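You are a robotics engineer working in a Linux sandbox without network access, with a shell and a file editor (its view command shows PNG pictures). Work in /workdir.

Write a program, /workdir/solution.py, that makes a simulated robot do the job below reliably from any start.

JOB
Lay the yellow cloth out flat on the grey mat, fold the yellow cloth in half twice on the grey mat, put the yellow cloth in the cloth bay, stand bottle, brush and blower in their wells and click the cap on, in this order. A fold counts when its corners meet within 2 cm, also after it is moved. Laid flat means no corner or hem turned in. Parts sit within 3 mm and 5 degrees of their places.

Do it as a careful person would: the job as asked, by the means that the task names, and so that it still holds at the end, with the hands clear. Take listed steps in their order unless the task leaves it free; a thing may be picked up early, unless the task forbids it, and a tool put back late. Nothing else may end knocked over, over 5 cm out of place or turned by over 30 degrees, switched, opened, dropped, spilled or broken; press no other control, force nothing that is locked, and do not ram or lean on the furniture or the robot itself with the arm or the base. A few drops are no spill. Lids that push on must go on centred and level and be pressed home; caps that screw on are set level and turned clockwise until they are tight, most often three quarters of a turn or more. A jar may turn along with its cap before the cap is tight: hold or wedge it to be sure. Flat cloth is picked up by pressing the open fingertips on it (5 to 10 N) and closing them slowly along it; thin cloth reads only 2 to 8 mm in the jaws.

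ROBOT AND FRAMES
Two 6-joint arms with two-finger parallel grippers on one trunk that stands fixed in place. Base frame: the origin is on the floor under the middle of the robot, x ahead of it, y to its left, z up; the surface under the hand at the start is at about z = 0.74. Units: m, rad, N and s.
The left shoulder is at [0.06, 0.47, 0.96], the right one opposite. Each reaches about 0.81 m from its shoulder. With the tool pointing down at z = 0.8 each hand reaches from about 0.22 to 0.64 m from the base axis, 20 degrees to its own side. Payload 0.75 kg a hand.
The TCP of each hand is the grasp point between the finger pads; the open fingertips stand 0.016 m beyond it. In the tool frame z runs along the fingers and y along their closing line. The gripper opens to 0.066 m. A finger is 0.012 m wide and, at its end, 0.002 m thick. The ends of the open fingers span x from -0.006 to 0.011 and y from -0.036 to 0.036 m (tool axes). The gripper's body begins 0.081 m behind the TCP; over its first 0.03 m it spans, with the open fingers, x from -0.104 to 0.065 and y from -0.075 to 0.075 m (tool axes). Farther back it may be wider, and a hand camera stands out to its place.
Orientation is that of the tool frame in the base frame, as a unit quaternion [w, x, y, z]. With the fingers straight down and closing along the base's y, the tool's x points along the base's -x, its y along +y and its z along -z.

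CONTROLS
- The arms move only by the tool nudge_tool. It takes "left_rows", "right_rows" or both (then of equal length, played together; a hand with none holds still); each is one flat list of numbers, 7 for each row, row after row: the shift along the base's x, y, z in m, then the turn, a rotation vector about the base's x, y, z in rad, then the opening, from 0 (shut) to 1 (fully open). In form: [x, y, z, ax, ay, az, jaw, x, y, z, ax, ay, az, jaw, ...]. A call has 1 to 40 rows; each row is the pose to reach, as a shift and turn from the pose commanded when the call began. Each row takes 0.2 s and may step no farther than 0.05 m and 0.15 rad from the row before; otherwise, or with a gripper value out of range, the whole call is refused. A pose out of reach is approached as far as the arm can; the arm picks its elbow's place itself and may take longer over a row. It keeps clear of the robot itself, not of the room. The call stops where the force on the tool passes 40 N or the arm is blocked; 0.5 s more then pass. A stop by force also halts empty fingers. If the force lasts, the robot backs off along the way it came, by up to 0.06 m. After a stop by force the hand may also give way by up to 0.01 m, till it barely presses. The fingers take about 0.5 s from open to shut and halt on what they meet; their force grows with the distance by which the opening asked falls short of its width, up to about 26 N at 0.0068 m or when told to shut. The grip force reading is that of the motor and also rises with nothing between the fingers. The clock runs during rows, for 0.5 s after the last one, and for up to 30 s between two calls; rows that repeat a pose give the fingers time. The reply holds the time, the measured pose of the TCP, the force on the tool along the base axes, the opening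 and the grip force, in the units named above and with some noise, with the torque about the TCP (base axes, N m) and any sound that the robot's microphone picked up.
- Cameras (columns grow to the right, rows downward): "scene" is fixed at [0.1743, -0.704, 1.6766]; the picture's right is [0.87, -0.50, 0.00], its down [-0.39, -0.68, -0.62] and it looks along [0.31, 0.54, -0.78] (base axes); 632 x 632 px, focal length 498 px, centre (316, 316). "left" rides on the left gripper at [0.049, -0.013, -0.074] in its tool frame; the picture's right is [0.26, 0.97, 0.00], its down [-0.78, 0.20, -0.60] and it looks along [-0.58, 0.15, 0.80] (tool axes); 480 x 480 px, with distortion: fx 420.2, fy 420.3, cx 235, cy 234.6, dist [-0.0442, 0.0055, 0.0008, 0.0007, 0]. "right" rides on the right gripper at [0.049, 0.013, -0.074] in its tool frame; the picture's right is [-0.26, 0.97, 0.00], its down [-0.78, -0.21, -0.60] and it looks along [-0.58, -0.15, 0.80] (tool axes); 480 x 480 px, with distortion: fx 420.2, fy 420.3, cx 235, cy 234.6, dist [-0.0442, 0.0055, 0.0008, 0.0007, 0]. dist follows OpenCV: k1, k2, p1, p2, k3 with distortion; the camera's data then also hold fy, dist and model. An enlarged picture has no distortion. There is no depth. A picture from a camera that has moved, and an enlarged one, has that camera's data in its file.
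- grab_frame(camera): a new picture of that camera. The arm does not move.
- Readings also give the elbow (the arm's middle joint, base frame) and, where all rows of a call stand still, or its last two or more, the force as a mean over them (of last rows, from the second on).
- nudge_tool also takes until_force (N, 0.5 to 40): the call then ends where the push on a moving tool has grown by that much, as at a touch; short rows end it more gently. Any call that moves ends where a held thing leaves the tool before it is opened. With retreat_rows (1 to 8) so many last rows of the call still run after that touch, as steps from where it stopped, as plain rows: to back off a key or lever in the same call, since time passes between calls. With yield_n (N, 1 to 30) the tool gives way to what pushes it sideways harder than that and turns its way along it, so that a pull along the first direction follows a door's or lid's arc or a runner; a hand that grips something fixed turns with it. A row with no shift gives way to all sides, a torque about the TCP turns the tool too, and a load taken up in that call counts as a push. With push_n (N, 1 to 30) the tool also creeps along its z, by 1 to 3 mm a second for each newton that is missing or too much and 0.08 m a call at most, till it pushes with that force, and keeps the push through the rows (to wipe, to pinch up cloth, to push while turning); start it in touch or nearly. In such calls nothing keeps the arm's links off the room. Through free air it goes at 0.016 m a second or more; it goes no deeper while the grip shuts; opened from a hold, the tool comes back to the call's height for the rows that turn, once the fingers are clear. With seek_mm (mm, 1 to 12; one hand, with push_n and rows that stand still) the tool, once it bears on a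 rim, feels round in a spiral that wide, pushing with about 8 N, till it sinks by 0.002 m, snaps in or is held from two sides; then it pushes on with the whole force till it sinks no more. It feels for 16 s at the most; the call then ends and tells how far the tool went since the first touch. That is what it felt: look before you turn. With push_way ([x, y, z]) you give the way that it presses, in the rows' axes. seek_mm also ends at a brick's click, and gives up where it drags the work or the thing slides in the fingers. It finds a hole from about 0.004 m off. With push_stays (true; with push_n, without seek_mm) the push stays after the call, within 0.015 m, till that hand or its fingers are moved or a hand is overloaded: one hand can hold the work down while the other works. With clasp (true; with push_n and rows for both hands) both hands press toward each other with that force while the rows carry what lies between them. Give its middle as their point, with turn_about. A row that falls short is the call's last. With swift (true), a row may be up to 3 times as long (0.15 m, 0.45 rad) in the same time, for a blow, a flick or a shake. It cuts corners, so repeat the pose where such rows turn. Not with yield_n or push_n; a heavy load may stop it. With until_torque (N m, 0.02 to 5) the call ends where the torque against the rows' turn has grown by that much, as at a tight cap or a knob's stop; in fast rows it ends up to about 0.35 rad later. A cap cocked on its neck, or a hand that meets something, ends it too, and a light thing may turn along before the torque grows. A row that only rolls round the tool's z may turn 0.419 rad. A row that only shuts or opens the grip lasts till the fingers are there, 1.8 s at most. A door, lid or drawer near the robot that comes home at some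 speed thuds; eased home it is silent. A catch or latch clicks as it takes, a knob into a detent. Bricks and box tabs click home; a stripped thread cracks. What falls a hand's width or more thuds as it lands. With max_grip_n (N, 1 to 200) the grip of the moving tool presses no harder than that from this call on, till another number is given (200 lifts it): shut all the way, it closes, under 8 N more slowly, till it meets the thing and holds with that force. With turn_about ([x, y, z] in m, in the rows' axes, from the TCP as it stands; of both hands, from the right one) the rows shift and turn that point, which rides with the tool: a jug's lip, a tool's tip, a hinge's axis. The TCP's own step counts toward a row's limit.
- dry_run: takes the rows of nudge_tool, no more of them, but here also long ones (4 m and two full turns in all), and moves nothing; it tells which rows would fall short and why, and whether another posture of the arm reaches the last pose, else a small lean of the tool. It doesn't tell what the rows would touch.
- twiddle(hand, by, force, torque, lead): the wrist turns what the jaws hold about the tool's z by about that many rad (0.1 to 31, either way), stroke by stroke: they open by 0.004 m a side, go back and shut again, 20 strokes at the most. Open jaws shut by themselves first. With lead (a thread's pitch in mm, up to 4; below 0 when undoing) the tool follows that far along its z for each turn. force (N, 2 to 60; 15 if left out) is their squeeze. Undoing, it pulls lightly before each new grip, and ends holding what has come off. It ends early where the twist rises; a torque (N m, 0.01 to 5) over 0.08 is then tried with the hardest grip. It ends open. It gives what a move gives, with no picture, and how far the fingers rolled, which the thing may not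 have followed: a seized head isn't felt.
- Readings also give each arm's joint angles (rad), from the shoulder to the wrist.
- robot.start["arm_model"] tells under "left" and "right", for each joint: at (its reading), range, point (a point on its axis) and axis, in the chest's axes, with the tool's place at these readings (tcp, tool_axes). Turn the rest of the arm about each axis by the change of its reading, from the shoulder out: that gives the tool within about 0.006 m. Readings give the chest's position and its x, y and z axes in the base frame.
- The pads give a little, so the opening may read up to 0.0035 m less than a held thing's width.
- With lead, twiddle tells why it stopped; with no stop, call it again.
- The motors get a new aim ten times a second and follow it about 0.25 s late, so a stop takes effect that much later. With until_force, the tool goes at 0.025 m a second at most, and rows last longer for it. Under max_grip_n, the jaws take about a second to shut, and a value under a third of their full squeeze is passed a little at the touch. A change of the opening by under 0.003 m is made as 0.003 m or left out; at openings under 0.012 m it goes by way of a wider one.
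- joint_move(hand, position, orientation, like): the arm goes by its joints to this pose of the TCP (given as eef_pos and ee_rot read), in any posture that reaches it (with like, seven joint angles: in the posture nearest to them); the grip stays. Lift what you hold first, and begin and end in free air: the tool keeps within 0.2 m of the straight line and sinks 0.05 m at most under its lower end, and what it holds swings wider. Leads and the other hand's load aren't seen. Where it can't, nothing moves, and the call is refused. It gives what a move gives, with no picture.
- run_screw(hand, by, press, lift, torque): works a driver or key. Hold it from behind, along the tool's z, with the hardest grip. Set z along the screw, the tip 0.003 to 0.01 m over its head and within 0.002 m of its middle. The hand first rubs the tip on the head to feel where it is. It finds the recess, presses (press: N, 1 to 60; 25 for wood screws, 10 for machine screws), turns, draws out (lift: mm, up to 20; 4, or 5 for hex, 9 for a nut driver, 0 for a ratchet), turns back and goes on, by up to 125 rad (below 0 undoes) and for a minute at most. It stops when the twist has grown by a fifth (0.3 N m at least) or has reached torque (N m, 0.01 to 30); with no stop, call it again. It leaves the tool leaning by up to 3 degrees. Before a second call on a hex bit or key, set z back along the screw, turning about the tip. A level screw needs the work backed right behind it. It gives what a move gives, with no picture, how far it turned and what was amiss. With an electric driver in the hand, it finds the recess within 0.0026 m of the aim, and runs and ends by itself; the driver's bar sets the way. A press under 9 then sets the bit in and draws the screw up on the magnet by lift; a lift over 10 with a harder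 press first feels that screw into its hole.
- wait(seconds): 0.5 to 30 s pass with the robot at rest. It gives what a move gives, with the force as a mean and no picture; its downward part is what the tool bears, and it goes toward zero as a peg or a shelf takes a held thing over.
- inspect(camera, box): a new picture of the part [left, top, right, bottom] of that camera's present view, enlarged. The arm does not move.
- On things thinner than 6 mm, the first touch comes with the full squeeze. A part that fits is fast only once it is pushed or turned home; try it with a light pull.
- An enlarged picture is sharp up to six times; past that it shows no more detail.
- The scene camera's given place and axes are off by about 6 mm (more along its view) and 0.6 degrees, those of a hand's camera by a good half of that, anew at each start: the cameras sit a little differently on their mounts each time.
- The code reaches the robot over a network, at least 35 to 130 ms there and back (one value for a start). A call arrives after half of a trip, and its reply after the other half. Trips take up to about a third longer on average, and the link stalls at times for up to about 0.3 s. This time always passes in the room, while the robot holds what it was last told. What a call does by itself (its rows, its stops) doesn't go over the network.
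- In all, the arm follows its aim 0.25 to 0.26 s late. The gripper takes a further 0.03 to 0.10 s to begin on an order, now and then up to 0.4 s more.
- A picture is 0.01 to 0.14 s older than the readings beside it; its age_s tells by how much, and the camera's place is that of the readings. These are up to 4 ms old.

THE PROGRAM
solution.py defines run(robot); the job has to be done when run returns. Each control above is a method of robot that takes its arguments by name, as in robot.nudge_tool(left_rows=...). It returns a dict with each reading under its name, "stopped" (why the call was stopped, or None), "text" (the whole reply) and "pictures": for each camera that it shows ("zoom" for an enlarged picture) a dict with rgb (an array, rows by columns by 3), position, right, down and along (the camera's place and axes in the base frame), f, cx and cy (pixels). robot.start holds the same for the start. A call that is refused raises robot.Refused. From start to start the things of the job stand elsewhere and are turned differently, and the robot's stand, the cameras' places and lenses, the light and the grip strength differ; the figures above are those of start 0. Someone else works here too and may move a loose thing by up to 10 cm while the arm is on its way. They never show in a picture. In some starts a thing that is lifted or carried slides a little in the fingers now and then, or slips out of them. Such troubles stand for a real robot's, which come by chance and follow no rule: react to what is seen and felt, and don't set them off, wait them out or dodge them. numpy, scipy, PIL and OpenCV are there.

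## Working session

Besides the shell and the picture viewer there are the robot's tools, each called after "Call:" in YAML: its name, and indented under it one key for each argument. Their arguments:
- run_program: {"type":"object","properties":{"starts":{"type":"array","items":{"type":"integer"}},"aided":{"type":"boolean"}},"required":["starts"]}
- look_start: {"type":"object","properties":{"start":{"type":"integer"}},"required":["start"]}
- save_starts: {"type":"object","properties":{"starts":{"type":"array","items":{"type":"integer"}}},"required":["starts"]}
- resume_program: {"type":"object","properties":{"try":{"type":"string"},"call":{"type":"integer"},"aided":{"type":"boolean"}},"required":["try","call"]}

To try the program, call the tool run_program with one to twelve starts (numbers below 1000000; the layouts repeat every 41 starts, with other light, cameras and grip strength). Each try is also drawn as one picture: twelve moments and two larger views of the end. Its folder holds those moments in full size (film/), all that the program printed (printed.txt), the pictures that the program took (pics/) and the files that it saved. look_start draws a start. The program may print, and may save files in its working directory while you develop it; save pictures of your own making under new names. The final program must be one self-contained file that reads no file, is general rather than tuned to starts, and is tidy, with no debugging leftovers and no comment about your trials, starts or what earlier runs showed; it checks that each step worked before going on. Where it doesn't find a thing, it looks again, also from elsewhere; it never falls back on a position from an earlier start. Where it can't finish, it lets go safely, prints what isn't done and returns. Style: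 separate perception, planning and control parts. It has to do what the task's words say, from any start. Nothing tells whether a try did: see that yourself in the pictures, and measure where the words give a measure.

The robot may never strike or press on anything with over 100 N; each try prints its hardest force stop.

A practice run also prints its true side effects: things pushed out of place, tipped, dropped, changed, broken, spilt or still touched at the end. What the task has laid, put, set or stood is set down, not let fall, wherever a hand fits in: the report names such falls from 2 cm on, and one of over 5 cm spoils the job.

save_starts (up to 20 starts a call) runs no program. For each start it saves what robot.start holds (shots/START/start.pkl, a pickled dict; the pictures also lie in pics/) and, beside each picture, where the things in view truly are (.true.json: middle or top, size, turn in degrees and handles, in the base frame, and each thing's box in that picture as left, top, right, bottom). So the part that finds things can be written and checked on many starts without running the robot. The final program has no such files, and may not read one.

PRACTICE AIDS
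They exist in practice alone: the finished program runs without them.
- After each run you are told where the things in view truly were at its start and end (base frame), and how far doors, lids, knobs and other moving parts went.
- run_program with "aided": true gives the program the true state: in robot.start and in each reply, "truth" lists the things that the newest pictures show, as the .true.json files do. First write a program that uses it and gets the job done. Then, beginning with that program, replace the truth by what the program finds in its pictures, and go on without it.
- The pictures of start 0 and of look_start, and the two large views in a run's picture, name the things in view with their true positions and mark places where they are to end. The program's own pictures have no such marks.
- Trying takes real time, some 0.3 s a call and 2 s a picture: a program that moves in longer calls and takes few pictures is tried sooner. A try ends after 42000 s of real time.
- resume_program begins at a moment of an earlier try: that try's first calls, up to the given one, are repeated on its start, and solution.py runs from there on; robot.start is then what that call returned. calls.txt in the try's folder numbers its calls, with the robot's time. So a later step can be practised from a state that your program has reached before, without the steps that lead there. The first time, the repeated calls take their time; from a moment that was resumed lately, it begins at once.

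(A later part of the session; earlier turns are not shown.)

```bash
cd /workdir; cat dev/jobs.py; cat dev/devrun.py; cat dev/sub.py
```

```text
class TimeUp(BaseException): pass
def setup():
    global w
    robot.rig=rig; watch_parts(d)
    w=d.work=ClothWork(rig); watch_cloth(d)
    w.lax=True; w.v={}
    def after(q,r,a): d.p('   true corners',[tuple(r3(np.array(corner_truth(q,p)))) for p in (0,16,32,48)])
    d.wrap(Square,'faults',after)
    def ears(w,r,q):
        d.events.append(dict(kind='ears',n=d.n,rim=q.rim,lack=q.lack,C=d.cloth()[0],angles=w.angles))
        d.p('   ears',r,[' '.join('%s%s'%(c[0],'-' if a is None else round(np.degrees(a))) for p,c,a in w.angles if p==k) for k in (0,16,32,48)])
    d.wrap(ClothWork,'blunt_corners',ears)
    def spread0(w,*a): d.stage='spread'; d.t_spread=d.clock
    d.wrap(ClothWork,'spread',lambda w,o,*a:d.P('FLAT after %d'%(d.clock-d.t_spread),d.cloth()[1],*true_shape(d.cloth()[0]),d.n),spread0)
    def f1(w,o): d.stage='f1'; d.C0=d.cloth()[0]
    def f1b(w,r,o): K=d.cloth()[0]; o=np.argsort(K[:,0]); d.far,d.near=[p[np.argsort(d.C0[p,0])] for p in (o[2:],o[:2])]
    d.wrap(ClothWork,'fold_first',f1b,f1)
    def f2(w,o): d.stage='f2'; d.sh=sh=Sheet(o); d.K0=d.cloth()[0]; d.R=np.array([sh.ahead,sh.across,UP]).T
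    d.wrap(ClothWork,'fold_second',None,f2)
    def show(what):
        K=d.cloth()[0]; m=K[d.far].mean(0)*[1,1,0]+[0,0,TABLE]; d.p(what,'far',r3((K[d.far]-m)@d.R),'near',r3((K[d.near]-m)@d.R),'near-tip',r3((K[d.near]-rig.tip('left'))@d.R),[rig.opening[h] for h in HANDS])
    plain=lib.far_corner
    def far(view,guess,*a):
        c=plain(view,guess,*a); K=d.cloth()[0]; d.p('meet: miss',None if c is None else r3(((c-guess)@d.R)[:2]),'true',r3(((K[d.far].mean(0)-guess)@d.R)[:2]),'near-far',r3((K[d.near].mean(0)-K[d.far].mean(0))@d.R),'z',r3(rig.tip('left')[2]-TABLE)); return c
    lib.far_corner=far
    def down(w,*a): rig.look('left'); show('down')
    d.wrap(ClothWork,'let_out',lambda w,r,*a:(rig.look('left'),show('out')),down)
    def clamped(w,r,strip):
        rig.look('left'); K=d.cloth()[0]; d.p('clamped: depth',r3(r.depth),'moved',r3((K-d.K0)[d.near]@d.R),'near-tip',r3((K[d.near]-rig.tip('left'))@d.R),rig.opening['left'])
    d.wrap(ClothWork,'clamp_corner',clamped)
    def check(job,o,deep,allowed,what):
        if job.stage==3: return
        sh=Sheet(o); K=d.cloth()[0]; R=np.array([sh.ahead,sh.across,UP]).T; info=('sheet',r3(sh.sides),r3(sh.ragged),'excess',r3(sh.excess(deep,STRIP_WIDTH)),d.n)
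        d.events.append(dict(kind='fold',stage=job.stage,n=d.n,points=o.points,known=o.known,C=K,far=d.far,near=d.near))
        if job.stage==1: d.P('F1 far/near',*[r3((K[p[1]]-K[p[0]])@R) for p in (d.far,d.near)],*info)
        else:
            d.P('F2 max',max(misses(K)),'near-far',r3((K[d.near].mean(0)-K[d.far].mean(0))@R),*info); d.zoom(o.centre,.13)
            for v in w.views: rig.magnify(v,sh.corners[2])
    d.wrap(Job,'check_fold',None,check)
    def st(w,o): d.stage='st'; d.K0=d.cloth()[0]
    d.wrap(ClothWork,'stow',None,st)
    d.wrap(ClothWork,'clamp_square',lambda w,r,sq:(rig.look('right'),d.p('clamped square',rig.opening['right'],'moved',r3((d.cloth()[0]-d.K0)[np.r_[d.far,d.near]]))))
    def layers(what):
        d.zoom(at_height(rig.tip('right')+.09*LEFTWARD,.76),.17)
        inv=rig.room.case.inv(); K=inv(d.cloth()[0])[np.r_[d.far,d.near]]; K=K[[0,1,3,2]] if False else K; T=inv(rig.tip('right')); r=unit(at_height(K[0]-T,0)); R=np.array([r,np.cross(UP,r),UP]).T
        d.p('LAYERS',what,'tip',r3(T-TABLE*UP),'diag %.2f'%bearing(r),r3(norm((K[0]-T)[:2])),'z',r3(K[0,2]-TABLE),r3((K[1:]-K[0])@R),max(misses(K)))
    d.wrap(ClothWork,'stow',lambda w,r,o:layers('released'))
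    def bay(w,o,hands=HANDS,distance=.46,z=0):
        if z>BAY_FLOOR:
            K=d.cloth()[0]; P=rig.room.case.inv()(o.points[o.known])[:,:2]; d.P('BAY max',max(misses(K)),r3(rig.room.case.inv()(K).mean(0)),'outline',r3(P.min(0)),r3(P.max(0)),'excess',r3(Sheet(o).excess(.155,.153)),d.n)
    d.wrap(ClothWork,'outline',bay)
    d.wrap(ClothWork,'put_down',None,lambda w:d.p('FAILED',d.stage,sys.exc_info()[1],sys.exc_info()[2] and [x.name for x in traceback.extract_tb(sys.exc_info()[2])[1:] if 'devrun' not in x.filename][-4:]))
    def seat(pw,n): d.stage='parts'
    d.wrap(PartWork,'seat',None,seat)
def corner_truth(q,place):
    C=d.cloth()[0]; c=C[norm(C-q.rim[place]).argmin()]; return c[2]-TABLE,norm((c-q.rim[place])[:2])
def begin(limit):
    global pw,job
    def watch(rig,*a,**k):
        if d.clock>limit: raise TimeUp
    d.wrap(Rig,'send',None,watch)
    dev_start(d,rig,False); setup(); job=Job(robot); job.rig=rig
    job.parts=pw=PartWork(rig,d.views); job.cloth=w
def full():
    try:
        try:
            os.environ.get('MOCK') or pw.clear_the_way(); d.p('cleared')
            job.pack_cloth()
            rig.sight({'right':rig.room.case([.13,0,.78])},.3); d.zoom(rig.room.case([0,0,.75]),.14)
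            for n in PROFILES: pw.seat(n)
            d.P('DONE',job.doubts)
        except Failed as e: d.P('STOPPED',e)
        job.stand_clear()
    except TimeUp: d.P('TIME UP',d.stage)
def resume(run):
    """from the twice folded cloth of an earlier try"""
    global o,sq,case,R
    dev_resume(d,rig,run); setup(); D=load_dev(run); e=[e for e in D['events'] if e['kind']=='fold' and e['stage']==2][0]
    d.far,d.near=e['far'],e['near']; o=Outline.__new__(Outline); o.points,o.known,o.centre=e['points'],e['known'],e['points'].mean(0); sq=Sheet(o)
    rig.room.pushed_case=case=rig.room.case; d.stage='stow'; d.K0=d.cloth()[0]
def resume_spread(run):
    dev_resume(d,rig,run); setup(); d.stage='spread'; w.middle=at_height(d.cloth()[0].mean(0),TABLE)
def see():
    global o,q
    o=w.outline(); q=Square(o); f=q.faults(.008); c=w.blunt_corners(q)
    d.P('lack',r3(q.lack[::16]),'z,T',[tuple(r3(np.array(corner_truth(q,p)))) for p in (0,16,32,48)],'curls',c,d.cloth()[1],'skew %.1f'%np.degrees(q.skew)); return f
def stack(what,zoom=None,cams=()):
    if zoom is not None: d.zoom(zoom,.17)
    for c in cams: rig.look(c)
    K=rig.room.case.inv()(d.cloth()[0])[np.r_[d.far,d.near]]-[0,0,TABLE]; d.P(what,max(misses(K)),r3(K),'tip',r3(rig.room.case.inv()(rig.tip('right'))-[0,0,TABLE]),rig.opening['right'],d.cloth()[1])
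def result():
    o=w.outline(['right'],.3,BAY_FLOOR+.004); stack('END',case([0,0,TABLE]))
def watch_seek(off=0.):
    plain=lib.seat_of; d.off=np.zeros(3)
    def shifted(room,name): s=plain(room,name); o=d.off; d.off=np.zeros(3); return Part(name,s.pose.shifted(o))
    lib.seat_of=shifted
    def sink0(w,n,p): d.off=off*heading(rng.uniform(0,6.3))*rng.uniform(.7,1.3); d.p('SINK',n,r3(d.off)); d.sunk=n
    d.wrap(PartWork,'sink',None,sink0)
    def rel(): return (np.round(((rig.tool('right')@pw.held).p-plain(rig.room,d.sunk).pose.p)*1e4)/10).tolist()
    def g0(rig,*a,**k):
        if 'seek_mm' in k: d.t0s=d.clock; d.at=rel()
    def g1(rig,r,*a,**k):
        if 'seek_mm' in k: d.P('SEEK',d.sunk,d.at,'->',rel(),'%.0fs'%(d.clock-d.t0s)); d.p([l for l in rig.reply['text'].split('\n') if not l.startswith(('left_','right_','clock','chest'))])
    d.wrap(Rig,'grip',g1,g0)
def parts_only():
    try:
        try:
            for n in PROFILES: pw.seat(n)
            d.P('DONE')
        except Failed as e: d.P('STOPPED',e)
        job.stand_clear()
    except TimeUp: d.P('TIME UP',d.stage)
def resume_flat(run=None):
    """from flat cloth; without a run to take the calibration from, survey first"""
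    global o,job,pw
    if run: dev_resume(d,rig,run)
    else:
        robot.start['pictures']={c:robot.grab_frame(camera=c)['pictures'][c] for c in ('scene',)+HANDS}; dev_start(d,rig,True)
    setup(); d.stage='spread'; w.middle=at_height(d.cloth()[0].mean(0),TABLE); o=w.outline()
    job=Job(robot); job.rig=rig; job.cloth=w; job.parts=pw=PartWork.__new__(PartWork); pw.rig,pw.room,pw.calibration,pw.seated,pw.held=rig,rig.room,rig.calibration,[],None
def strip(what,zoom=True):
    K=d.cloth()[0]; out=[]
    for h in HANDS:
        T=rig.tip(h); k=np.argsort(np.abs(K[:,0]-T[0]))[:2]; k=k[np.argsort(d.C0[k,0])]; out+=[h[0],r3(T[2]-TABLE),r3(K[k[0]]-at_height(T,TABLE)),r3(K[k[1]]-K[k[0]])]
    d.P(what,*out,d.cloth()[1],r3(w.span()))
    if zoom: d.zoom(at_height((rig.tip('left')+rig.tip('right'))/2,TABLE)+.06*LEFTWARD,.2)
"""logging harness around src"""
import sys,time,traceback; sys.path.insert(0,'/workdir/dev')
from exp import *
import lib
class Log:
    def __init__(s,robot):
        s.robot=robot; s.truth={}; s.L=[]; s.t0=time.time(); s.f=open('log.txt','w'); s.g=open('trace.txt','w'); s.clock=0; s.n=0; s.stage='start'; s.rig=None; s.events=[]; s.calls=[dict(k={},r={a:b for a,b in robot.start.items() if a.startswith(('left','right','clock'))})]
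        s.note(robot.start)
        for n in ('nudge_tool','wait','grab_frame','inspect','joint_move')[:4+hasattr(robot,'joint_move')]:
            def wrapf(f):
                def g(**k):
                    r=f(**k); s.n+=1; s.note(r); s.trace(k,r); return r
                return g
            setattr(robot,n,wrapf(getattr(robot,n)))
        look=Rig.look
        def look2(rig,cam,box=None):
            v=look(rig,cam,box); s.L.append(dict(v=v,stage=s.stage,n=s.n,clock=s.clock,truth=dict(s.truth))); return v
        Rig.look=look2
    def note(s,r):
        s.clock=r.get('clock',s.clock)
        for t in r.get('truth') or []: s.truth[t['name']]=t
        if r.get('stopped'): s.p('STOP',r['stopped'])
        for k in r:
            if 'sound' in k or 'hear' in k: s.p('SOUND',k,r[k])
        if any(x in r.get('text','') for x in ('click','thud','sound','heard')): s.p('TEXT',[l for l in r['text'].split('\n') if any(x in l for x in ('click','thud','sound','heard'))],[k for k in r if not k.startswith(('left','right'))])
    def trace(s,k,r):
        if 'left_wrist_force' in r: s.calls.append(dict(n=s.n,k=k,r={a:b for a,b in r.items() if a.startswith(('left','right','clock','stopped'))}))
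        if 'left_wrist_force' in r: print(s.n,'%.1f'%s.clock,{a:(len(b)//7 if a.endswith('rows') else b) for a,b in k.items()},*[(h[0],r3(r[h+'_eef_pos']),[round(x) for x in r[h+'_wrist_force']],r[h+'_opening']) for h in HANDS],r.get('stopped') or '',file=s.g,flush=True)
    def p(s,*a): print('[%d %.0f]'%(s.n,s.clock),' '.join(map(str,a)).replace('np.float64','').replace('np.True_','True').replace('np.False_','False'),file=s.f,flush=True)
    def P(s,*a): s.p(*a); print('[%.0f]'%s.clock,*a)
    def mine(s,p): return s.rig.calibration.case(np.array(p)-np.r_[s.bay,0])
    def cloth(s):
        t=s.truth['yellow cloth']; return s.mine(t['own_corners']),t['lies_open']
    def wrap(s,cls,name,after=None,before=None):
        f=getattr(cls,name)
        def g(self,*a,**k):
            if before: before(self,*a,**k)
            try: r=f(self,*a,**k)
            except Exception as e: s.p(name,'raised',repr(e)); raise
            if after: after(self,r,*a,**k)
            return r
        setattr(cls,name,g)
    def zoom(s,c,r=.3):
        v=s.scene; px=v.project(c); h=min(r*v.focal[0]/norm(c-v.pose.p),315); px=np.clip(px,h,631-h)
        return s.rig.look('scene',[px[0]-h,px[1]-h,px[0]+h,px[1]+h])
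    def save(s):
        out=[]
        for e in s.L:
            d=e['v'].__dict__.copy(); d['pose']=(d['pose'].p,d['pose'].r); d['read']=(d['read'].p,d['read'].r); d['rgb']=cv2.imencode('.jpg',d['rgb'],[cv2.IMWRITE_JPEG_QUALITY,95,cv2.IMWRITE_JPEG_SAMPLING_FACTOR,cv2.IMWRITE_JPEG_SAMPLING_FACTOR_444])[1].tobytes()
            out.append({**{k:v for k,v in e.items() if k!='v'},'view':d})
        pickle.dump(s.calls,open('calls.pkl','wb'))
        if s.rig is None or s.rig.room is None: return
        cal=s.rig.calibration; lf=s.rig.room.leaflet
        pickle.dump(dict(L=out,cal=(cal.rough,cal.errors,cal.covariance),bay=getattr(s,'bay',None),events=s.events,leaflet=(lf.p,lf.r)),open('dev.pkl','wb'))
        print('real',round(time.time()-s.t0))
def load_dev(run):
    D=pickle.load(open(f'/workdir/runs/{run}/dev.pkl','rb'))
    cal=Calibration(D['cal'][0][:3],D['cal'][0][3:]); cal.adopt(D['cal'][1]); cal.covariance=D['cal'][2]; D['cal']=cal
    for e in D['L']:
        v=View.__new__(View); v.__dict__.update(e['view']); v.pose=Pose(*v.pose); v.read=Pose(*v.read); v.rgb=cv2.imdecode(np.frombuffer(v.rgb,np.uint8),1); e['v']=v
    D['mine']=lambda p: cal.case(np.array(p)-np.r_[D['bay'],0])
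    return D
def dev_start(d,rig,parts=True):
    d.rig=rig; d.bay=np.array(d.truth['cloth bay']['top'][:2]); d.views=views=survey(rig); cal=rig.calibration
    d.scene=[v for v in views if v.camera=='scene'][0]; lf=rig.room.leaflet
    d.p('doubt',[round(cal.doubt(h,cal.mat([0,.1*-SIDE[h],.78]))*1000,1) for h in HANDS],len(views),len(cal.sightings),'leaflet',r3(cal.mat.inv()(lf.p)),round(np.degrees(bearing(lf.r[:,0]))))
    if parts: true_parts(d)
def true_shape(C):
    """side lengths, skew in degrees, heights"""
    K=C[np.argsort([bearing(c-C.mean(0)) for c in C])]; D=norm((K[:2]-K[2:])[:,:2])
    return 'sides',r3(norm((K-np.roll(K,-1,0))[:,:2])),'skew %.1f'%np.degrees((D[0]-D[1])/CLOTH_SIDE/2**.5),'z',r3(K[:,2]-TABLE),'at',r3(C.mean(0)[:2])
def watch_cloth(d):
    def state(): C,o=d.cloth(); return r3(C),o
    def held(w): 
        C=d.cloth()[0]; return {h[0]:(int(norm(C-w.rig.tip(h)).argmin()),r3(norm(C-w.rig.tip(h)).min()),r3(w.rig.tip(h)),w.rig.opening[h]) for h in w.held}
    d.held=held
    def after_outline(w,o,*a,**k):
        C,op=d.cloth(); d.events.append(dict(kind='outline',stage=d.stage,n=d.n,points=o.points,known=o.known,centre=o.centre,area=o.area,C=C,open=op,tips=[(t.index,t.point,t.out,t.angles) for t in o.tips]))
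        if d.stage=='spread' and o.area>.7*CLOTH_SIDE**2: d.p('outline area %.2f'%(o.area/CLOTH_SIDE**2),'open',op,*true_shape(C))
        else: d.p('outline area %.2f'%(o.area/CLOTH_SIDE**2),state(),[(round(t.score,2),int(norm(C-t.point).argmin()),r3(norm((C-t.point)[:,:2]).min())) for t in o.tips if t.score>.2])
        if d.stage!='spread':
            sh=Sheet(o); d.p('   sheet',r3(sh.sides),'ragged',r3(sh.ragged),'blunt',r3(sh.blunt))
    d.wrap(ClothWork,'outline',after_outline)
    d.wrap(Square,'faults',lambda q,r,a:d.p('   square support %.2f skew %.1f'%(q.support,np.degrees(q.skew)),'corners',r3(q.lack[::16]),'faults',{int(k):r3(q.lack[k]) for k in r}))
    d.wrap(ClothWork,'pinch',lambda w,r,*a,**k:d.p('pinched',held(w),state()),lambda w,holds,jaws,*a,**k:d.p('pinch',{h[0]:(r3(x.tip),round(x.facing,2),round(norm(x.lean),2),jaws[h]) for h,x in holds.items()}))
    d.wrap(ClothWork,'carry',lambda w,r,*a,**k:d.p('carried',held(w),state()))
    d.wrap(ClothWork,'stretch',lambda w,r,*a,**k:d.p('stretched',r3(r),held(w)))
    d.wrap(ClothWork,'release',lambda w,r,*a,**k:d.p('released',state()))
    def laid(w,r,*a,**k): d.p('ACT spread_once',{a:round(float(b),3) for a,b in getattr(w,'v',{}).items() if np.ndim(b)==0}); w.v={}
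    d.wrap(ClothWork,'spread_once',laid)
    d.wrap(ClothWork,'draw',lambda w,r,o,q,m:d.p('ACT draw',r3((m-q.pose.p)[:2])))
    d.wrap(ClothWork,'sweep',lambda w,r,h,a,b:(d.p('ACT sweep',h,r3(b.tip[:2]),round(norm(b.lean),2)),w.rig.look(h)))
    d.wrap(ClothWork,'shake_out',lambda w,r,*a:d.p('ACT shake_out',state()))
    unskew=lib.plan_unskew
    def logged(room,o,q,s): d.p('ACT unskew %.1f'%np.degrees(s)); return unskew(room,o,q,s)
    lib.plan_unskew=logged
    d.wrap(ClothWork,'stroke',None,lambda w,S:d.p('stroke',{h[0]:(r3(a.tip[:2]),r3(b.tip[:2]),round(norm(a.lean),2)) for h,(a,b) in S.items()}))
    d.wrap(ClothWork,'pinch_edge',lambda w,r,*a,**k:d.p('pinched',held(w),state()),lambda w,*a:d.p('pinch edge',state()))
    d.wrap(ClothWork,'scoop',lambda w,r,h,s,k:(d.p('scooped',h,r3(w.rig.tip(h)),w.rig.opening[h],state()),w.rig.look(h)))
    def hang(rig,r,*a,**k):
        if d.work.held: d.p('hang',held(d.work),state()); d.zoom(np.mean([rig.tip(h) for h in d.work.held],0)-.1*UP,.27)
    d.wrap(Rig,'wait',hang)
def misses(C):
    D=norm(C[:,None]-C[None]); return r3(D[np.triu_indices(4,1)])

def dev_resume(d,rig,run):
    """take the calibration of an earlier try"""
    d.rig=rig
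    if isinstance(run,int): cal=load_cal(run); d.bay=cal.bay; pic=pickle.load(open(f'/workdir/dev/cal_{run}.pkl','rb'))[4]; lf=None
    else: D=load_dev(run); cal=D['cal']; d.bay=D['bay']; lf=Pose(*D['leaflet'])
    rig.calibration=cal; rig.room=Room(cal)
    for h in HANDS:
        if d.robot.start[h+'_grasp_force']>5: rig.jaw[h]=0.
    if lf is not None: rig.room.leaflet,rig.room.leaflet_half=lf,LEAFLET_HALF+.02
    d.scene=rig.look('scene'); true_parts(d)
    if not isinstance(run,int): cal.grey=mat_grey([e['v'] for e in D['L'] if e['stage']=='start'][:12],cal)
def watch_parts(d):
    def true(n):
        t=d.truth.get(FULL[n]); 
        return (d.mine(t['centre']),round(t['tilt'],1)) if t else (np.zeros(3),None)
    def err(part): c,tilt=true(part.name); return 'err',(np.round((part.middle-c)*1e4)/10).tolist(),'tilt',tilt,'seen',round(np.degrees(np.arccos(np.clip(part.axis[2],-1,1))),1)
    d.perr=err
    def case_err(w):
        t=d.truth['cloth bay']; c=d.mine(t['top']); return r3((w.room.case.p-c)[:2]),r3((c-w.calibration.case.p)[:2])
    d.wrap(PartWork,'examine',lambda w,r,n:d.p('examined',n,r3(w.calibration.case.inv()(r.middle)[:2]),*err(r)))
    d.wrap(PartWork,'search',lambda w,r,n:d.P('searched',n,*err(r)))
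    d.wrap(PartWork,'pick',lambda w,r,g:d.p('picked',g.part.name,'pitch',g.pitch,'opening',w.rig.opening['right'],w.rig.reply['right_grasp_force'],'held',r3(w.held.p)))
    d.wrap(PartWork,'look_in_hand',lambda w,r,p,lifted=True:d.p('in hand' if lifted else 'gripped','case',case_err(w),(np.round(w.held.p*1e4)/10).tolist(),*err(Part(p.name,w.rig.tool('right')@w.held))))
    d.wrap(PartWork,'let_go',lambda w,r,g:d.p('let go',g.part.name,r3(w.calibration.case.inv()(w.room.parts[g.part.name].pose.p))))
    d.wrap(PartWork,'sits',lambda w,r,n,*a:d.P('sits',n,r,'true',(np.round((true(n)[0]-seat_of(w.room,n).middle)*1e4)/10).tolist(),true(n)[1]))
    d.wrap(PartWork,'find_case',lambda w,r:d.p('case',case_err(w)))
    d.wrap(PartWork,'press_cap'); d.wrap(PartWork,'sink'); d.wrap(PartWork,'set_aside')
def sub(path, *pairs):
    path=path if path.startswith('/') else '/workdir/'+path
    s=open(path).read()
    for a,b in pairs:
        assert s.count(a)==1,(path,a,s.count(a)); s=s.replace(a,b)
    open(path,'w').write(s)
def cut(path,a,b,new):
    """replace from the start of a up to (not including) b"""
    path=path if path.startswith('/') else '/workdir/'+path; s=open(path).read(); i=s.index(a); j=s.index(b,i) if b else len(s); open(path,'w').write(s[:i]+new+s[j:])
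```

```bash
cd /workdir/dev; for s in 217 226 239; do python story.py 078_$s | cut -c1-200 | head -50; echo; done
```

```text
== 078_217
 42: A0.25 pinch l0@27/1.8
 69: A0.34 pinch r0@24/1.4
 89: A0.43 !!FAILED spread the corner is no longer there ['spread_once', 
 103: A0.37 !!STOP stopped in row 3 (right hand): the held thing left the  pinch l3@23/2.8 r0@14/1.8 str 265 => lay (opposite)
 150: A0.82 sk-7.8 z[1,43,29,1] sup0.48 q-2.0 [65,11,13,5] {0:65,16:11,32:13,5:53,26:29} T[72,65,52,2] pinch l2@25/2.8 r1@21/2.4 str 264 => lay (opposite)
 195: A0.85 sk-8.9 z[2,10,7,18] sup0.64 q-0.0 [77,1,2,12] {0:77,48:12} T[71,7,4,3] !!STOP stopped in row 2 (left hand): the held thing left the t pinch l2@21/2.4 r3@4/1.0 !!FAILED spread the cloth sli
 244: A0.26 !!STOP stopped in row 1 (right hand): the held thing left the  pinch l1@69/0.0 r2@31/2.8 pinch l1@67/2.8 r2@30/2.8 str 356 => lay (opposite)
 306: A0.49 !!STOP stopped in row 4 (left hand): the force on the tool pas pinch l0@40/0.0 r3@8/2.8 pinch l0@44/0.0 r3@7/2.4 !!FAILED spread a pinch came up empty ['spread_once', 'pinch_t
 344: A0.49 !!STOP stopped in row 2 (left hand): the force on the tool pas pinch l0@19/2.4 r3@6/1.0 !!FAILED spread the cloth slipped out ['spread_once', 'stretch
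 384: A0.33 !!STOP stopped in row 2 (right hand): the held thing left the  pinch l0@32/3.8 r2@25/2.1 str 348 => lay (opposite)
 429: A0.41 pinch l0@22/4.2 r3@44/1.0 str 372 => lay (opposite)
 474: A0.35 pinch l0@10/4.6 r2@22/3.2 str 311 => lay (opposite)
 526: A0.34 pinch r2@25/2.4
 556: A0.30 pinch r2@25/2.4 l0@26/3.2 str 371 => lay (opposite)
 591: A0.29 pinch l3@105/3.2 r2@17/8.0 str 327 => lay (opposite)
 644: A0.53 pinch l0@26/2.4
 669: A0.36 pinch r1@2/3.2
 696: A0.30 pinch r1@1/2.4 l0@36/2.8

== 078_226
 42: A0.23 pinch l0@25/1.9
 73: A0.43 pinch r0@22/5.9
 95: A0.50 pinch r0@21/1.9 l3@21/3.0 str 268 => lay (opposite)
 136: A0.79 sk-9.7 z[9,17,29,1] sup0.52 q-2.2 [59,34,17,5] {0:59,16:34,32:17,4:54,25:30} T[103,73,55,3] !!FAILED spread the corner is no longer there ['tidy', 'spread
 145: A0.78 sk-9.7 z[9,17,29,1] sup0.53 q-2.2 [60,36,18,4] {0:60,16:36,32:18,4:54,25:30} T[104,74,56,2] pinch l2@22/3.0 r1@17/3.0 str 221 => lay (opposite)
 191: A0.77 sk1.2 z[7,3,3,5] sup0.48 q-1.0 [4,4,61,70] {32:61,48:70} T[44,61,61,66] pinch r0@32/3.7
 225: A0.31 pinch r0@28/3.3 l2@24/2.2 str 375 => lay (opposite)
 257: A0.25 pinch l1@61/7.4 r0@38/6.7 str 270 => lay (opposite)
 307: A0.39 pinch l2@28/3.3
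 336: A0.25 pinch r2@27/1.9
 368: A0.33 pinch r2@29/1.9 l0@29/3.3 str 351 => lay (opposite)
 406: A0.34 pinch l0@19/6.7 r1@90/3.3 str 339 => lay (opposite)
 449: A0.43 pinch r2@23/8.1
 480: A0.44 pinch r2@25/2.2 l0@25/2.6 str 371 => lay (opposite)
 517: A0.43 pinch l0@22/2.2 r1@85/3.0 str 321 => lay (opposite)
 570: A0.70 sk-22.9 z[3,3,3,24] sup0.52 q-1.2 [127,7,35,54] {0:127,32:35,48:54} T[201,6,66,93] pinch l3@19/3.3 r2@22/3.7 => lay (opposite)
 609: A0.90 sk-11.1 z[9,7,1,1] sup0.55 q-0.8 [15,4,44,8] {0:15,32:44,24:22} T[13,6,75,7] => draw [-66, -49]
 631: A0.97 sk-9.4 z[9,1,1,2] sup0.85 q-1.2 [10,6,26,4] {32:26} T[7,3,59,3] => sweep left [562, 29] 0.5
 653: A0.97 sk-9.3 z[9,1,1,2] sup0.85 q-1.5 [10,6,26,5] {32:26} T[7,3,57,4] E[0] [l110 r158 s137,l101 s98,,l91] => draw [44, 2]
 674: A0.98 sk-9.3 z[9,1,1,1] sup0.86 q-2.2 [9,5,23,10] {32:23} T[8,2,54,9] E[0] [l109 r158 s130,l132 s103,,l86] pinch l0@18/3.0 r1@18/3.3 => lay (opposite)
 707: A0.97 sk7.7 z[3,1,23,20] sup0.77 q3.3 [5,6,4,28] {48:28} T[2,7,19,46]

== 078_239
 44: A0.22 !!STOP stopped in row 2 (left hand): the held thing left the t pinch l0@32/2.2
 77: A0.41 pinch r0@27/2.0
 97: A0.49 pinch r0@27/1.8 l3@22/2.3 str 252 => lay (opposite)
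 138: A0.69 sup0.40 q-2.3 [97,112,31,5] {0:97,16:112,32:31} T[144,199,31,4] pinch r2@24/2.6
 172: A0.37 pinch r2@24/2.5 l0@16/7.2 str 365 => lay (opposite)
 214: A0.35 pinch r2@19/2.6
 247: A0.41 pinch r2@19/2.5 l0@18/3.8 str 351 => lay (opposite)
 284: A0.39 !!STOP stopped in row 2 (right hand): the held thing left the  pinch l0@89/2.0 r2@13/1.7 str 329 => lay (opposite)
 340: A0.45 !!STOP stopped in row 2 (left hand): the force on the tool pas pinch l0@22/2.3
 366: A0.35 pinch r0@23/2.6
 402: A0.44 !!FAILED spread the corner is no longer there ['spread_once', 
 417: A0.36 !!STOP stopped in row 2 (left hand): the held thing left the t pinch l2@11/1.8 r3@36/3.2 str 299 => lay (opposite)
 465: A0.45 !!STOP stopped in row 3 (left hand): the force on the tool pas pinch l2@19/1.7 r1@17/2.7 str 276 => lay (opposite)
 522: A0.78 sk11.3 z[1,11,7,25] sup0.50 q0.0 [2,9,31,83] {32:31,48:83,28:21} T[1,14,43,129] => draw [-82, 33] => lay (opposite)
 550: A0.81 sk8.6 z[1,11,14,21] sup0.60 q1.0 [3,1,40,74] {32:40,48:74} T[2,6,74,123] pinch l0@20/3.4 r1@17/9.2 => lay (opposite)
 597: A0.87 sk3.9 z[6,22,22,17] sup0.50 q1.2 [7,32,40,34] {16:32,32:40,48:34,27:31,40:10} T[5,83,99,28] pinch l3@13/0.6 r2@27/3.1 pinch l3@25/2.1 r2@26/3.1 str 242 => lay (opposite)
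 650: A0.82 sk2.5 z[16,1,5,16] sup0.44 q-3.5 [27,11,11,66] {0:27,16:11,32:11,48:66} T[23,8,9,77] !!FAILED spread the arms have no free way ['draw', 'stroke', '
 663: A0.82 sk2.5 z[16,1,5,16] sup0.44 q-3.3 [28,9,13,65] {0:28,32:13,48:65} T[24,8,9,77] pinch l0@12/2.7 r1@23/2.9 => lay (opposite)
 711: A0.84 sk-5.6 z[3,6,1,30] sup0.61 q-4.0 [34,4,17,55] {0:34,32:17,48:55} T[66,8,23,63]
```

```bash
cd /workdir/dev; cat swing.py | head -40; python f1stage.py 078 | cut -c1-220; python f2stage.py 078 | cut -c1-220
```

```text
import sys,re; sys.path.insert(0,'/workdir/dev')
from devrun import *
for a in sys.argv[1:]:
    run=a.replace('_','_start'); D=load_dev(run); log=open(f'/workdir/runs/{run}/log.txt').read()
    m=re.search(r'\[(\d+) \d+\] down far',log)
    if not m: continue
    n=int(m[1]); v=[e['v'] for e in D['L'] if e['n']<=n][-1]
    late=[e for e in D['events'] if e['kind']=='late'][0]; K=late['corners']; across=unit(K[2]+K[3]-K[0]-K[1]); way=np.cross(across,UP); R=np.array([way,across,UP]).T
    out=[]
    def desc(v,h):
        T=D['cal'].arm[h].tool(v.joints[h]); x=T.r[:,0]@R; x=x*np.sign(x[0]); return '%s yaw %3.0f el %3.0f'%(h[0],np.degrees(np.arctan2(x[1],x[0])),np.degrees(np.arcsin(x[2]))),T(TIP)
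    n0=int(re.findall(r'\[(\d+) \d+\] pinch edge',log)[0]); n1=int(re.findall(r'\[(\d+) \d+\] clamped: ',log)[0]); v1=[e['v'] for e in D['L'] if e['n']<=n1][-1]
    (l,pl),(r,pr)=desc(v,'left'),desc(v,'right')
    print(a,'clamp',desc(v1,'left')[0],'| down',l,r,'line',r3((pr-pl)@R),'|',re.search(r"'back': (\d+), 'tail': (\[.*?\])",log).groups(),re.search(r'left out far \[\[.*?\]\] near (\[\[.*?\]\])',log)[1])
078_208 t 292 z[6,7,4,3]      |l pin 146  98 hang 147 133 y  7   7 laid 139 127 end -10 -13 |r pin 144 141 hang 132 130 y  6  19 laid 141 141 end  -9   1
078_212 t 428 z[1,1,11,5]     |l pin 147 140 hang 146 142 y  6  20 laid 139 142 end   2   3 |r pin 138 142 hang 131 128 y  5   8 laid 138 142 end   1   4
078_214 t 199 z[1,1,5,2]      |l pin 145 142 hang 146 144 y-11  16 laid 124 136 end  -6  13 |r pin 135 149 hang 139 140 y-17  -4 laid 124 144 end  -9  22
078_215 t 234 z[1,4,1,5]      |l pin 145 142 hang 145 144 y -1   9 laid 126 135 end  -1  10 |r pin 141 140 hang 135 129 y 14  12 laid 141 140 end   1   0
078_219 t 171 z[8,11,7,8]     |l pin 146 142 hang 147 145 y -2  16 laid 141 144 end  -4   4 |r pin 136 142 hang 138 126 y-18  13 laid 136 140 end  -3   5
078_222 t 470 z[1,4,12,4]     |l pin 144 140 hang 142 143 y-10  19 laid 127 142 end   2  14 |r pin 134 143 hang 135 138 y -1  10 laid 137 142 end   0   6
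078_229 t 154 z[2,5,4,5]      |l pin 133 133 hang 144 143 y -5  15 laid 119 143 end  11  23 |r pin 142 144 hang 141 131 y 10  14 laid 138 134 end   7  -3
078_231 t 173 z[1,5,14,8]     |l pin 143 122 hang 147 131 y  9  25 laid 134 119 end  -9 -12 |r pin 143 143 hang 136 130 y 13  16 laid 140 144 end  -5   4
078_242 t 337 z[4,1,12,7]     |l pin 145 142 hang 148 144 y -4  21 laid 125 140 end   2  15 |r pin 142 144 hang 137 133 y-11   5 laid 138 143 end   2   5
078_208 F1 [-8,1,7][-10,-13,3]    seen [-10,-6]  true -14  -5 | first -15 -10 n 1 down  -4 -14 out  -4  -2 max 20
078_212 F1 [1,4,1][2,3,13]        seen [-4,-8]   true  -5 -10 | first -28  -4 n 1 down  -9 -11 out   1  -5 max 24
078_214 F1 [-9,22,-4][-6,13,5]    seen [-4,2]    true   0 -11 | first -31  -8 n 1 down -14  -2 out  -8  17 max 36
078_215 F1 [1,0,2][-1,10,0]       seen [1,-6]    true   1 -11 | first -33  -1 n 1 down  -6  -1 out   1  14 max 20
078_219 F1 [-3,5,13][-4,4,7]      seen [-8,-14]  true  -8 -14 | first -19   4 n 1 down  -7  -4 out  -4   9 max 20
078_222 F1 [0,6,2][2,14,11]       seen [-17,-3]  true -16  -4 | first  -8 -19 n 1 down  -2 -10 out   5  -3 max 23
078_231 F1 [-5,4,3][-8,-12,6]     seen [1,-7]    true   0  -9 | first -27  -1 n 1 down  -5  -3 out  -1  10 max 26
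078_242 F1 [2,5,2][2,15,7]        seen [0,-7]    true   1  -7 | first -29  -7 n 1 down  -9 -10 out  -2   1 max 16
078 median [-27.5   -5.5   -7.    -7.    -1.75   5.5 ] mad [ 6.7  6.7  3.   5.9  4.1 11.8]
```

```bash
cd /workdir; cat src/k_plan.py; cat dev/story.py
```

```text
# ======================================================================================================
# Planning: the room and paths through it
# ======================================================================================================
ARM_GAP = 0.03
LEAST_WRIST_BEND = 0.3  # nearer to straight, the wrist would have to spin
LEVEL = np.zeros(3)
AHEAD, LEFTWARD = heading(0), heading(np.pi / 2)


def finger_points(opening):
    """Points on the edges of both fingers, in the tool frame."""
    tip = np.array([[-0.001, 0, 0.0155], [0.010, 0, 0.0155], [0.010, 0.003, 0.0155], [-0.001, 0.003, 0.0155]])
    root = np.array([[-0.022, 0.005, -0.046], [0.022, 0.005, -0.046], [0.022, 0.027, -0.046], [-0.022, 0.027, -0.046]])
    edges = np.linspace(tip, root, 7)
    points = np.vstack([edges.reshape(-1, 3), (edges[:, 2] + edges[:, 3]) / 2]) + [0, opening / 2, 0]
    return np.vstack([points, points * [1, -1, 1]])


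class Room:
    """What the arms must keep clear of: the table, the platform, the case, the leaflet and the loose parts."""

    def __init__(self, calibration):
        self.calibration = calibration
        self.parts, self.bay_filled = {}, False
        self.pushed_case = None  # the case's frame, once it has been touched
        self.leaflet, self.leaflet_half = calibration.mat @ Pose([MAT_HALF - 0.075, 0, 0], np.eye(3)), 0.36

    @property
    def case(self):
        return self.pushed_case or self.calibration.case

    def on_table(self, point):
        """Whether a point is over the part of the table that the job's things can be on."""
        x, y, _ = self.calibration.case.inv()(point)
        before_leaflet = self.leaflet.inv()(point)[0] < 0 or abs(self.leaflet.inv()(point)[1]) > self.leaflet_half
        return bool(-0.225 < x < 0.32 and -0.36 < y < 0.8 and before_leaflet)

    def distance(self, points, skip=()):
        """How far points are from all but the table."""
        in_case, (x, y, z) = self.case.inv()(points), self.leaflet.inv()(points).T
        before = (z - TABLE) * np.sin(LEAFLET_LEAN) - x * np.cos(LEAFLET_LEAN)
        gaps = [np.maximum(before, np.maximum(z - LEAFLET_TOP, np.abs(y) - self.leaflet_half))]
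        if "case" not in skip:
            to_wall = BAY_HALF - np.abs(in_case[:, :2]).max(1)
            outside = np.minimum(box_distance(in_case, CASE_BOX, CASE_TOP), box_distance(in_case, BOARD_BOX, BOARD_TOP))
            gaps.append(np.where((to_wall > 0) & (not self.bay_filled), np.hypot(to_wall, np.maximum(z - CASE_TOP, 0)), outside))
        gaps += [part.distance(points) for name, part in self.parts.items() if name not in skip]
        return np.min(gaps, 0)

    def clearance(self, hand, q, opening=JAW_SPAN, skip=(), load=None):
        """The arm's least gap to the room; its fingers may touch the table. `load`: balls in the tool frame."""
        arm = self.calibration.arm[hand]
        tool = arm.tool(q)
        centres, radii = (column[FINGER_BALLS:-10] for column in robot_balls(arm, q))
        gaps = [np.minimum(self.distance(centres, skip), centres[:, 2] - TABLE) - radii,
                box_distance(centres, (-1, PLATFORM_FRONT - 0.03, -1, 1), PLATFORM_TOP) - radii,
                self.distance(tool(finger_points(opening)), skip)]
        if load is not None:
            gaps.append(self.distance(tool(load[:, :3]), skip) - load[:, 3])
        return min(gap.min() for gap in gaps)

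    def arms_apart(self, joints):
        (a, a_radii), (b, b_radii) = (robot_balls(self.calibration.arm[hand], joints[hand]) for hand in HANDS)
        return (norm(a[:, None] - b[None]) - a_radii[:, None] - b_radii[None]).min()

    def admits(self, hand, pose, opening, margin=0.01, joints=None, **options):
        """The joint readings for a pose that is well within reach and clear, also of the other arm's `joints`."""
        arm = self.calibration.arm[hand]
        q = arm.joints(pose)
        farther = pose.shifted(0.016 * unit(at_height(pose.p - SHOULDER[hand], 0)))
        if q is None or q[4] < LEAST_WRIST_BEND or arm.joints(farther) is None:
            return None
        if joints is not None and self.arms_apart({**joints, hand: q}) < ARM_GAP:
            return None
        return q if self.clearance(hand, q, opening, **options) >= margin else None


def straight_path(arm, q, poses, counts=None):
    """Joint readings that take the tool from q along straight lines through the poses, or None."""
    path, last = [q], arm.tool(q)
    for k, pose in enumerate(poses):
        count = counts[k] if counts else steps_between(last, pose)
        for t in np.arange(1, count + 1) / count:
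            q = arm.joints(last.towards(pose, t), path[-1])
            if q is None or np.abs(q - path[-1]).max() > 0.6:
                return None
            path.append(q)
        last = pose


def steps_between(a, b):
    shift, turn = a.gap(b)
    return int(max(shift / 0.015, turn / 0.06)) + 1


def joint_path(q, goal):
    return np.linspace(q, goal, int(np.abs(goal - q).max() / 0.04) + 2)


def stretch_paths(paths):
    """Resample the hands' paths to one length."""
    count = max(len(path) for path in paths.values())
    return {hand: resample(path, np.linspace(0, len(path) - 1, count)) for hand, path in paths.items()}


def resample(path, places):
    return np.column_stack([np.interp(places, np.arange(len(path)), column) for column in np.transpose(path)])


def free_paths(room, hand, q, goal, opening, load=None):
    """Paths from q to the goal's joints that keep clear of the room, the shortest first."""
    arm = room.calibration.arm[hand]
    ends = [room.clearance(hand, end, opening, load=load) for end in (q, goal)]
    low = min(arm.tool(end).p[2] for end in (q, goal))
    for height in (0.0, 0.87, 0.93, 1.0, 1.07, 1.14):
        legs = []
        for end in (q, goal):
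            pose = arm.tool(end)
            inward = unit(at_height(SHOULDER[hand] - pose.p, 0)) * max(0, height - pose.p[2])
            options = (straight_path(arm, end, [Pose(at_height(pose.p + share * inward, max(pose.p[2], height)), pose.r)])
                       for share in (0, 0.3, 0.7))
            legs.append(next((leg for leg in options if leg is not None), None))
        if legs[0] is None or legs[1] is None:
            continue
        across = joint_path(legs[0][-1], legs[1][-1])
        tight = [(legs[0], min(ends[0], 0.02) - 0.004), (across, min(*ends, 0.035) - 0.003),
                 (legs[1], min(ends[1], 0.02) - 0.004)]
        if (all(room.clearance(hand, step, opening, load=load) >= margin for leg, margin in tight for step in leg)
                and all(arm.tool(step).p[2] >= max(min(low, 0.9) - 0.01, 0.83) for step in across)):
            yield np.vstack([legs[0], across[1:], legs[1][-2::-1]])


def looking_pose(hand, target, turn, distance):
    """The tool pose with this turn whose camera has the target in the free middle of its picture."""
    mount = CAMERA_MOUNT[hand]
    sight = turn @ mount.r @ unit([-0.03 * SIDE[hand], -0.14, 1])
    return Pose(target - distance * sight - turn @ mount.p, turn)


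def plan_view(room, hand, target, distance, joints=None, swing=0.0, tilt=-0.3, roll=0.0, load=None):
    """Joint readings from which the hand's camera sees the target, as nearly as asked as the arm can; or None."""
    options = sorted(((abs(more) + 0.6 * abs(turn) + 5 * nearer, more, turn, nearer) for nearer in (0, 0.06, 0.12)
                      for more in (0, -0.15, 0.15, 0.3, 0.45, 0.6, 0.8, 1.0) for turn in (0, 0.4, -0.4, 0.9, -0.9)))
    for _, more, turn, nearer in options:
        facing = bearing(target - SHOULDER[hand]) + swing + turn
        pose = looking_pose(hand, target, tool_turn(facing, tilt + more, roll), max(distance - nearer, 0.17))
        q = room.admits(hand, pose, JAW_SPAN, 0.035, joints, load=load)
        if q is not None and pose.p[2] > TABLE + 0.06:
            return q
    return None


def resting_joints(room, hand):
    return room.calibration.arm[hand].joints(Pose([0.36, -0.42 * SIDE[hand], 1.07], tool_turn(0.0)))
import sys,re
for a in sys.argv[1:]:
    run=a.split(':')[0].replace('_','_start'); lo,hi=[float(x) for x in (a.split(':')+['0','9999'])[1:3]] if a.count(':')==2 else (0,9999)
    print('==',a); line=''
    for l in open(f'/workdir/runs/{run}/log.txt'):
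        m=re.match(r'\[(\d+) (\d+)\] +(.*)',l)
        if not m or not lo<=float(m[2])<=hi: continue
        t,s=m[2],m[3]
        if s.startswith('pinched'): line+=' pinch '+' '.join('%s%s@%s/%.1f'%(h,c,dd,float(o)*1000) for h,c,dd,o in re.findall(r"'(\w)': \((\d), (\d+), \[.*?\], ([\d.]+)\)",s))
        elif s.startswith('stretched'): line+=' str '+s.split()[1]
        elif s.startswith('outline'):
            m2=re.match(r'outline area ([\d.]+) open ([\d.]+) sides (\[.*?\]) skew (\S+) z (\[.*?\])',s)
            line+=f'\n {t}: A{m2[1]} sk{m2[4]} z{m2[5]}'.replace(', ',',') if m2 else f'\n {t}: A'+s.split()[2]
        elif s.startswith('square'): line+=' '+re.sub(r'square support ([\d.]+) skew (\S+) corners (\[.*?\]) faults (.*)',r'sup\1 q\2 \3 \4',s).replace(', ',',').replace(': ',':')
        elif s.startswith('true corners'): line+=' T'+str([int(b) for a_,b in re.findall(r'\((-?\d+), (\d+)\)',s)]).replace(' ','')
        elif s.startswith('ears'): line+=' E'+s[5:].replace("'",'').replace(', ',',')
        elif s.startswith(('F1','F2','BAY')): line+=' '+s.replace(', ',',')
        elif s.startswith('ACT'): line+=' => '+('lay'+(' FLIP' if "'flip': 1" in s else '' if 'flip' in s else ' (opposite)') if 'spread_once' in s else s[4:].split(' lean')[0])
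        elif s.startswith(('spreading','STOP','FAILED')): line+=' !!'+s[:60]
    print(line[1:])
```

```bash
cd /workdir/dev; for r in ../runs/07[2-8]_start*; do s=$(basename $r | sed 's/start//'); python story.py $s 2>/dev/null | grep -A2 -E "draw \[[^]]*\] => lay" | cut -c1-170 | sed "s/^/$s /"; done | head -70
```

```text
073_178  564: A0.99 sk-2.6 z[1,6,1,9] sup0.89 q-0.3 [13,2,10,7] {0:13} T[18,5,7,2] E[0,32] [l139 r138,l71 s97,r123 s134,l101] => draw [-4, 94] => lay (opposite)
073_178  586: A0.94 sk-2.5 z[-9,5,1,9] sup0.71 q-4.3 [9,29,14,4] {16:29,32:14} T[13,30,11,6] pinch l0@22/3.2 r3@29/3.2 => lay (opposite)
073_178  621: A0.86 sk4.8 z[1,2,31,6] sup0.68 q0.8 [7,61,32,6] {16:61,32:32,21:50} T[6,124,86,3] pinch l1@22/2.1 r2@27/2.8 => lay (opposite)
073_181  515: A0.90 sk-4.0 z[5,4,12,8] sup0.60 q-5.2 [23,1,1,51] {0:23,48:51} T[19,9,34,50] E[32] [,l83 s95,r154 s148,] => draw [-32, 134] => lay (opposite)
073_181  538: A0.90 sk-4.8 z[4,8,14,6] sup0.63 q-4.0 [31,6,1,37] {0:31,48:37} T[24,11,35,36] pinch l3@17/1.5 r0@16/2.8 => lay (opposite)
073_181  582: A0.77 sk-0.8 z[17,5,8,2] sup0.48 q-3.3 [40,8,20,51] {0:40,32:20,48:51,37:37,54:53} T[33,9,27,53] !!STOP stopped in row 1 (left hand): the held thing left the t pinc
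073_184  215: A0.88 sk-2.4 z[10,5,1,17] sup0.51 q-4.5 [6,9,25,38] {32:25,48:38,39:36} T[5,10,29,29] => draw [-10, 87] => lay (opposite)
073_184  235: A0.88 sk-4.5 z[3,5,1,10] sup0.47 q3.3 [34,1,51,1] {0:34,32:51,40:34} T[17,4,50,9] pinch l2@30/3.0 r1@37/2.7 => lay (opposite)
073_184  271: A0.80 sk6.2 z[3,2,28,4] sup0.69 q0.5 [5,80,53,6] {16:80,32:53} T[1,164,118,4] pinch l3@22/2.7 r0@7/2.7 => lay (opposite)
078_222  217: A0.83 sk-9.0 z[1,4,7,16] sup0.51 q-4.7 [28,9,33,73] {0:28,32:33,48:73} T[28,8,63,66] => draw [25, 150] => lay (opposite)
078_222  239: A0.96 sk-7.1 z[1,7,2,8] sup0.76 q0.8 [12,4,33,12] {0:12,32:33,48:12,58:10} T[9,9,61,6] !!FAILED spread the corner is no longer there ['tidy', 'spread
078_222  248: A0.96 sk-7.1 z[1,7,2,8] sup0.75 q1.0 [12,3,34,11] {0:12,32:34,48:11,60:10} T[10,9,61,6] => draw [-34, -163]
078_222  274: A0.92 sk-6.3 z[1,7,2,-6] sup0.65 q0.0 [7,5,35,44] {32:35,48:44} T[5,7,62,9] E[] [s93,l92 s103,,] => draw [21, 127] => lay (opposite)
078_222  295: A0.91 sk-0.9 z[1,7,18,8] sup0.65 q0.5 [6,53,19,10] {16:53,32:19,48:10} T[4,59,50,8] pinch l2@28/2.7 r1@19/3.0 => lay (opposite)
078_222  329: A0.87 sk4.1 z[3,23,23,4] sup0.63 q-0.5 [5,36,43,34] {16:36,32:43,48:34,28:37} T[3,67,93,51] => sweep right [366, 25] 0.1
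078_239  522: A0.78 sk11.3 z[1,11,7,25] sup0.50 q0.0 [2,9,31,83] {32:31,48:83,28:21} T[1,14,43,129] => draw [-82, 33] => lay (opposite)
078_239  550: A0.81 sk8.6 z[1,11,14,21] sup0.60 q1.0 [3,1,40,74] {32:40,48:74} T[2,6,74,123] pinch l0@20/3.4 r1@17/9.2 => lay (opposite)
078_239  597: A0.87 sk3.9 z[6,22,22,17] sup0.50 q1.2 [7,32,40,34] {16:32,32:40,48:34,27:31,40:10} T[5,83,99,28] pinch l3@13/0.6 r2@27/3.1 pinch l3@25/2.1 r2@26/3.1 str 242 => lay
```

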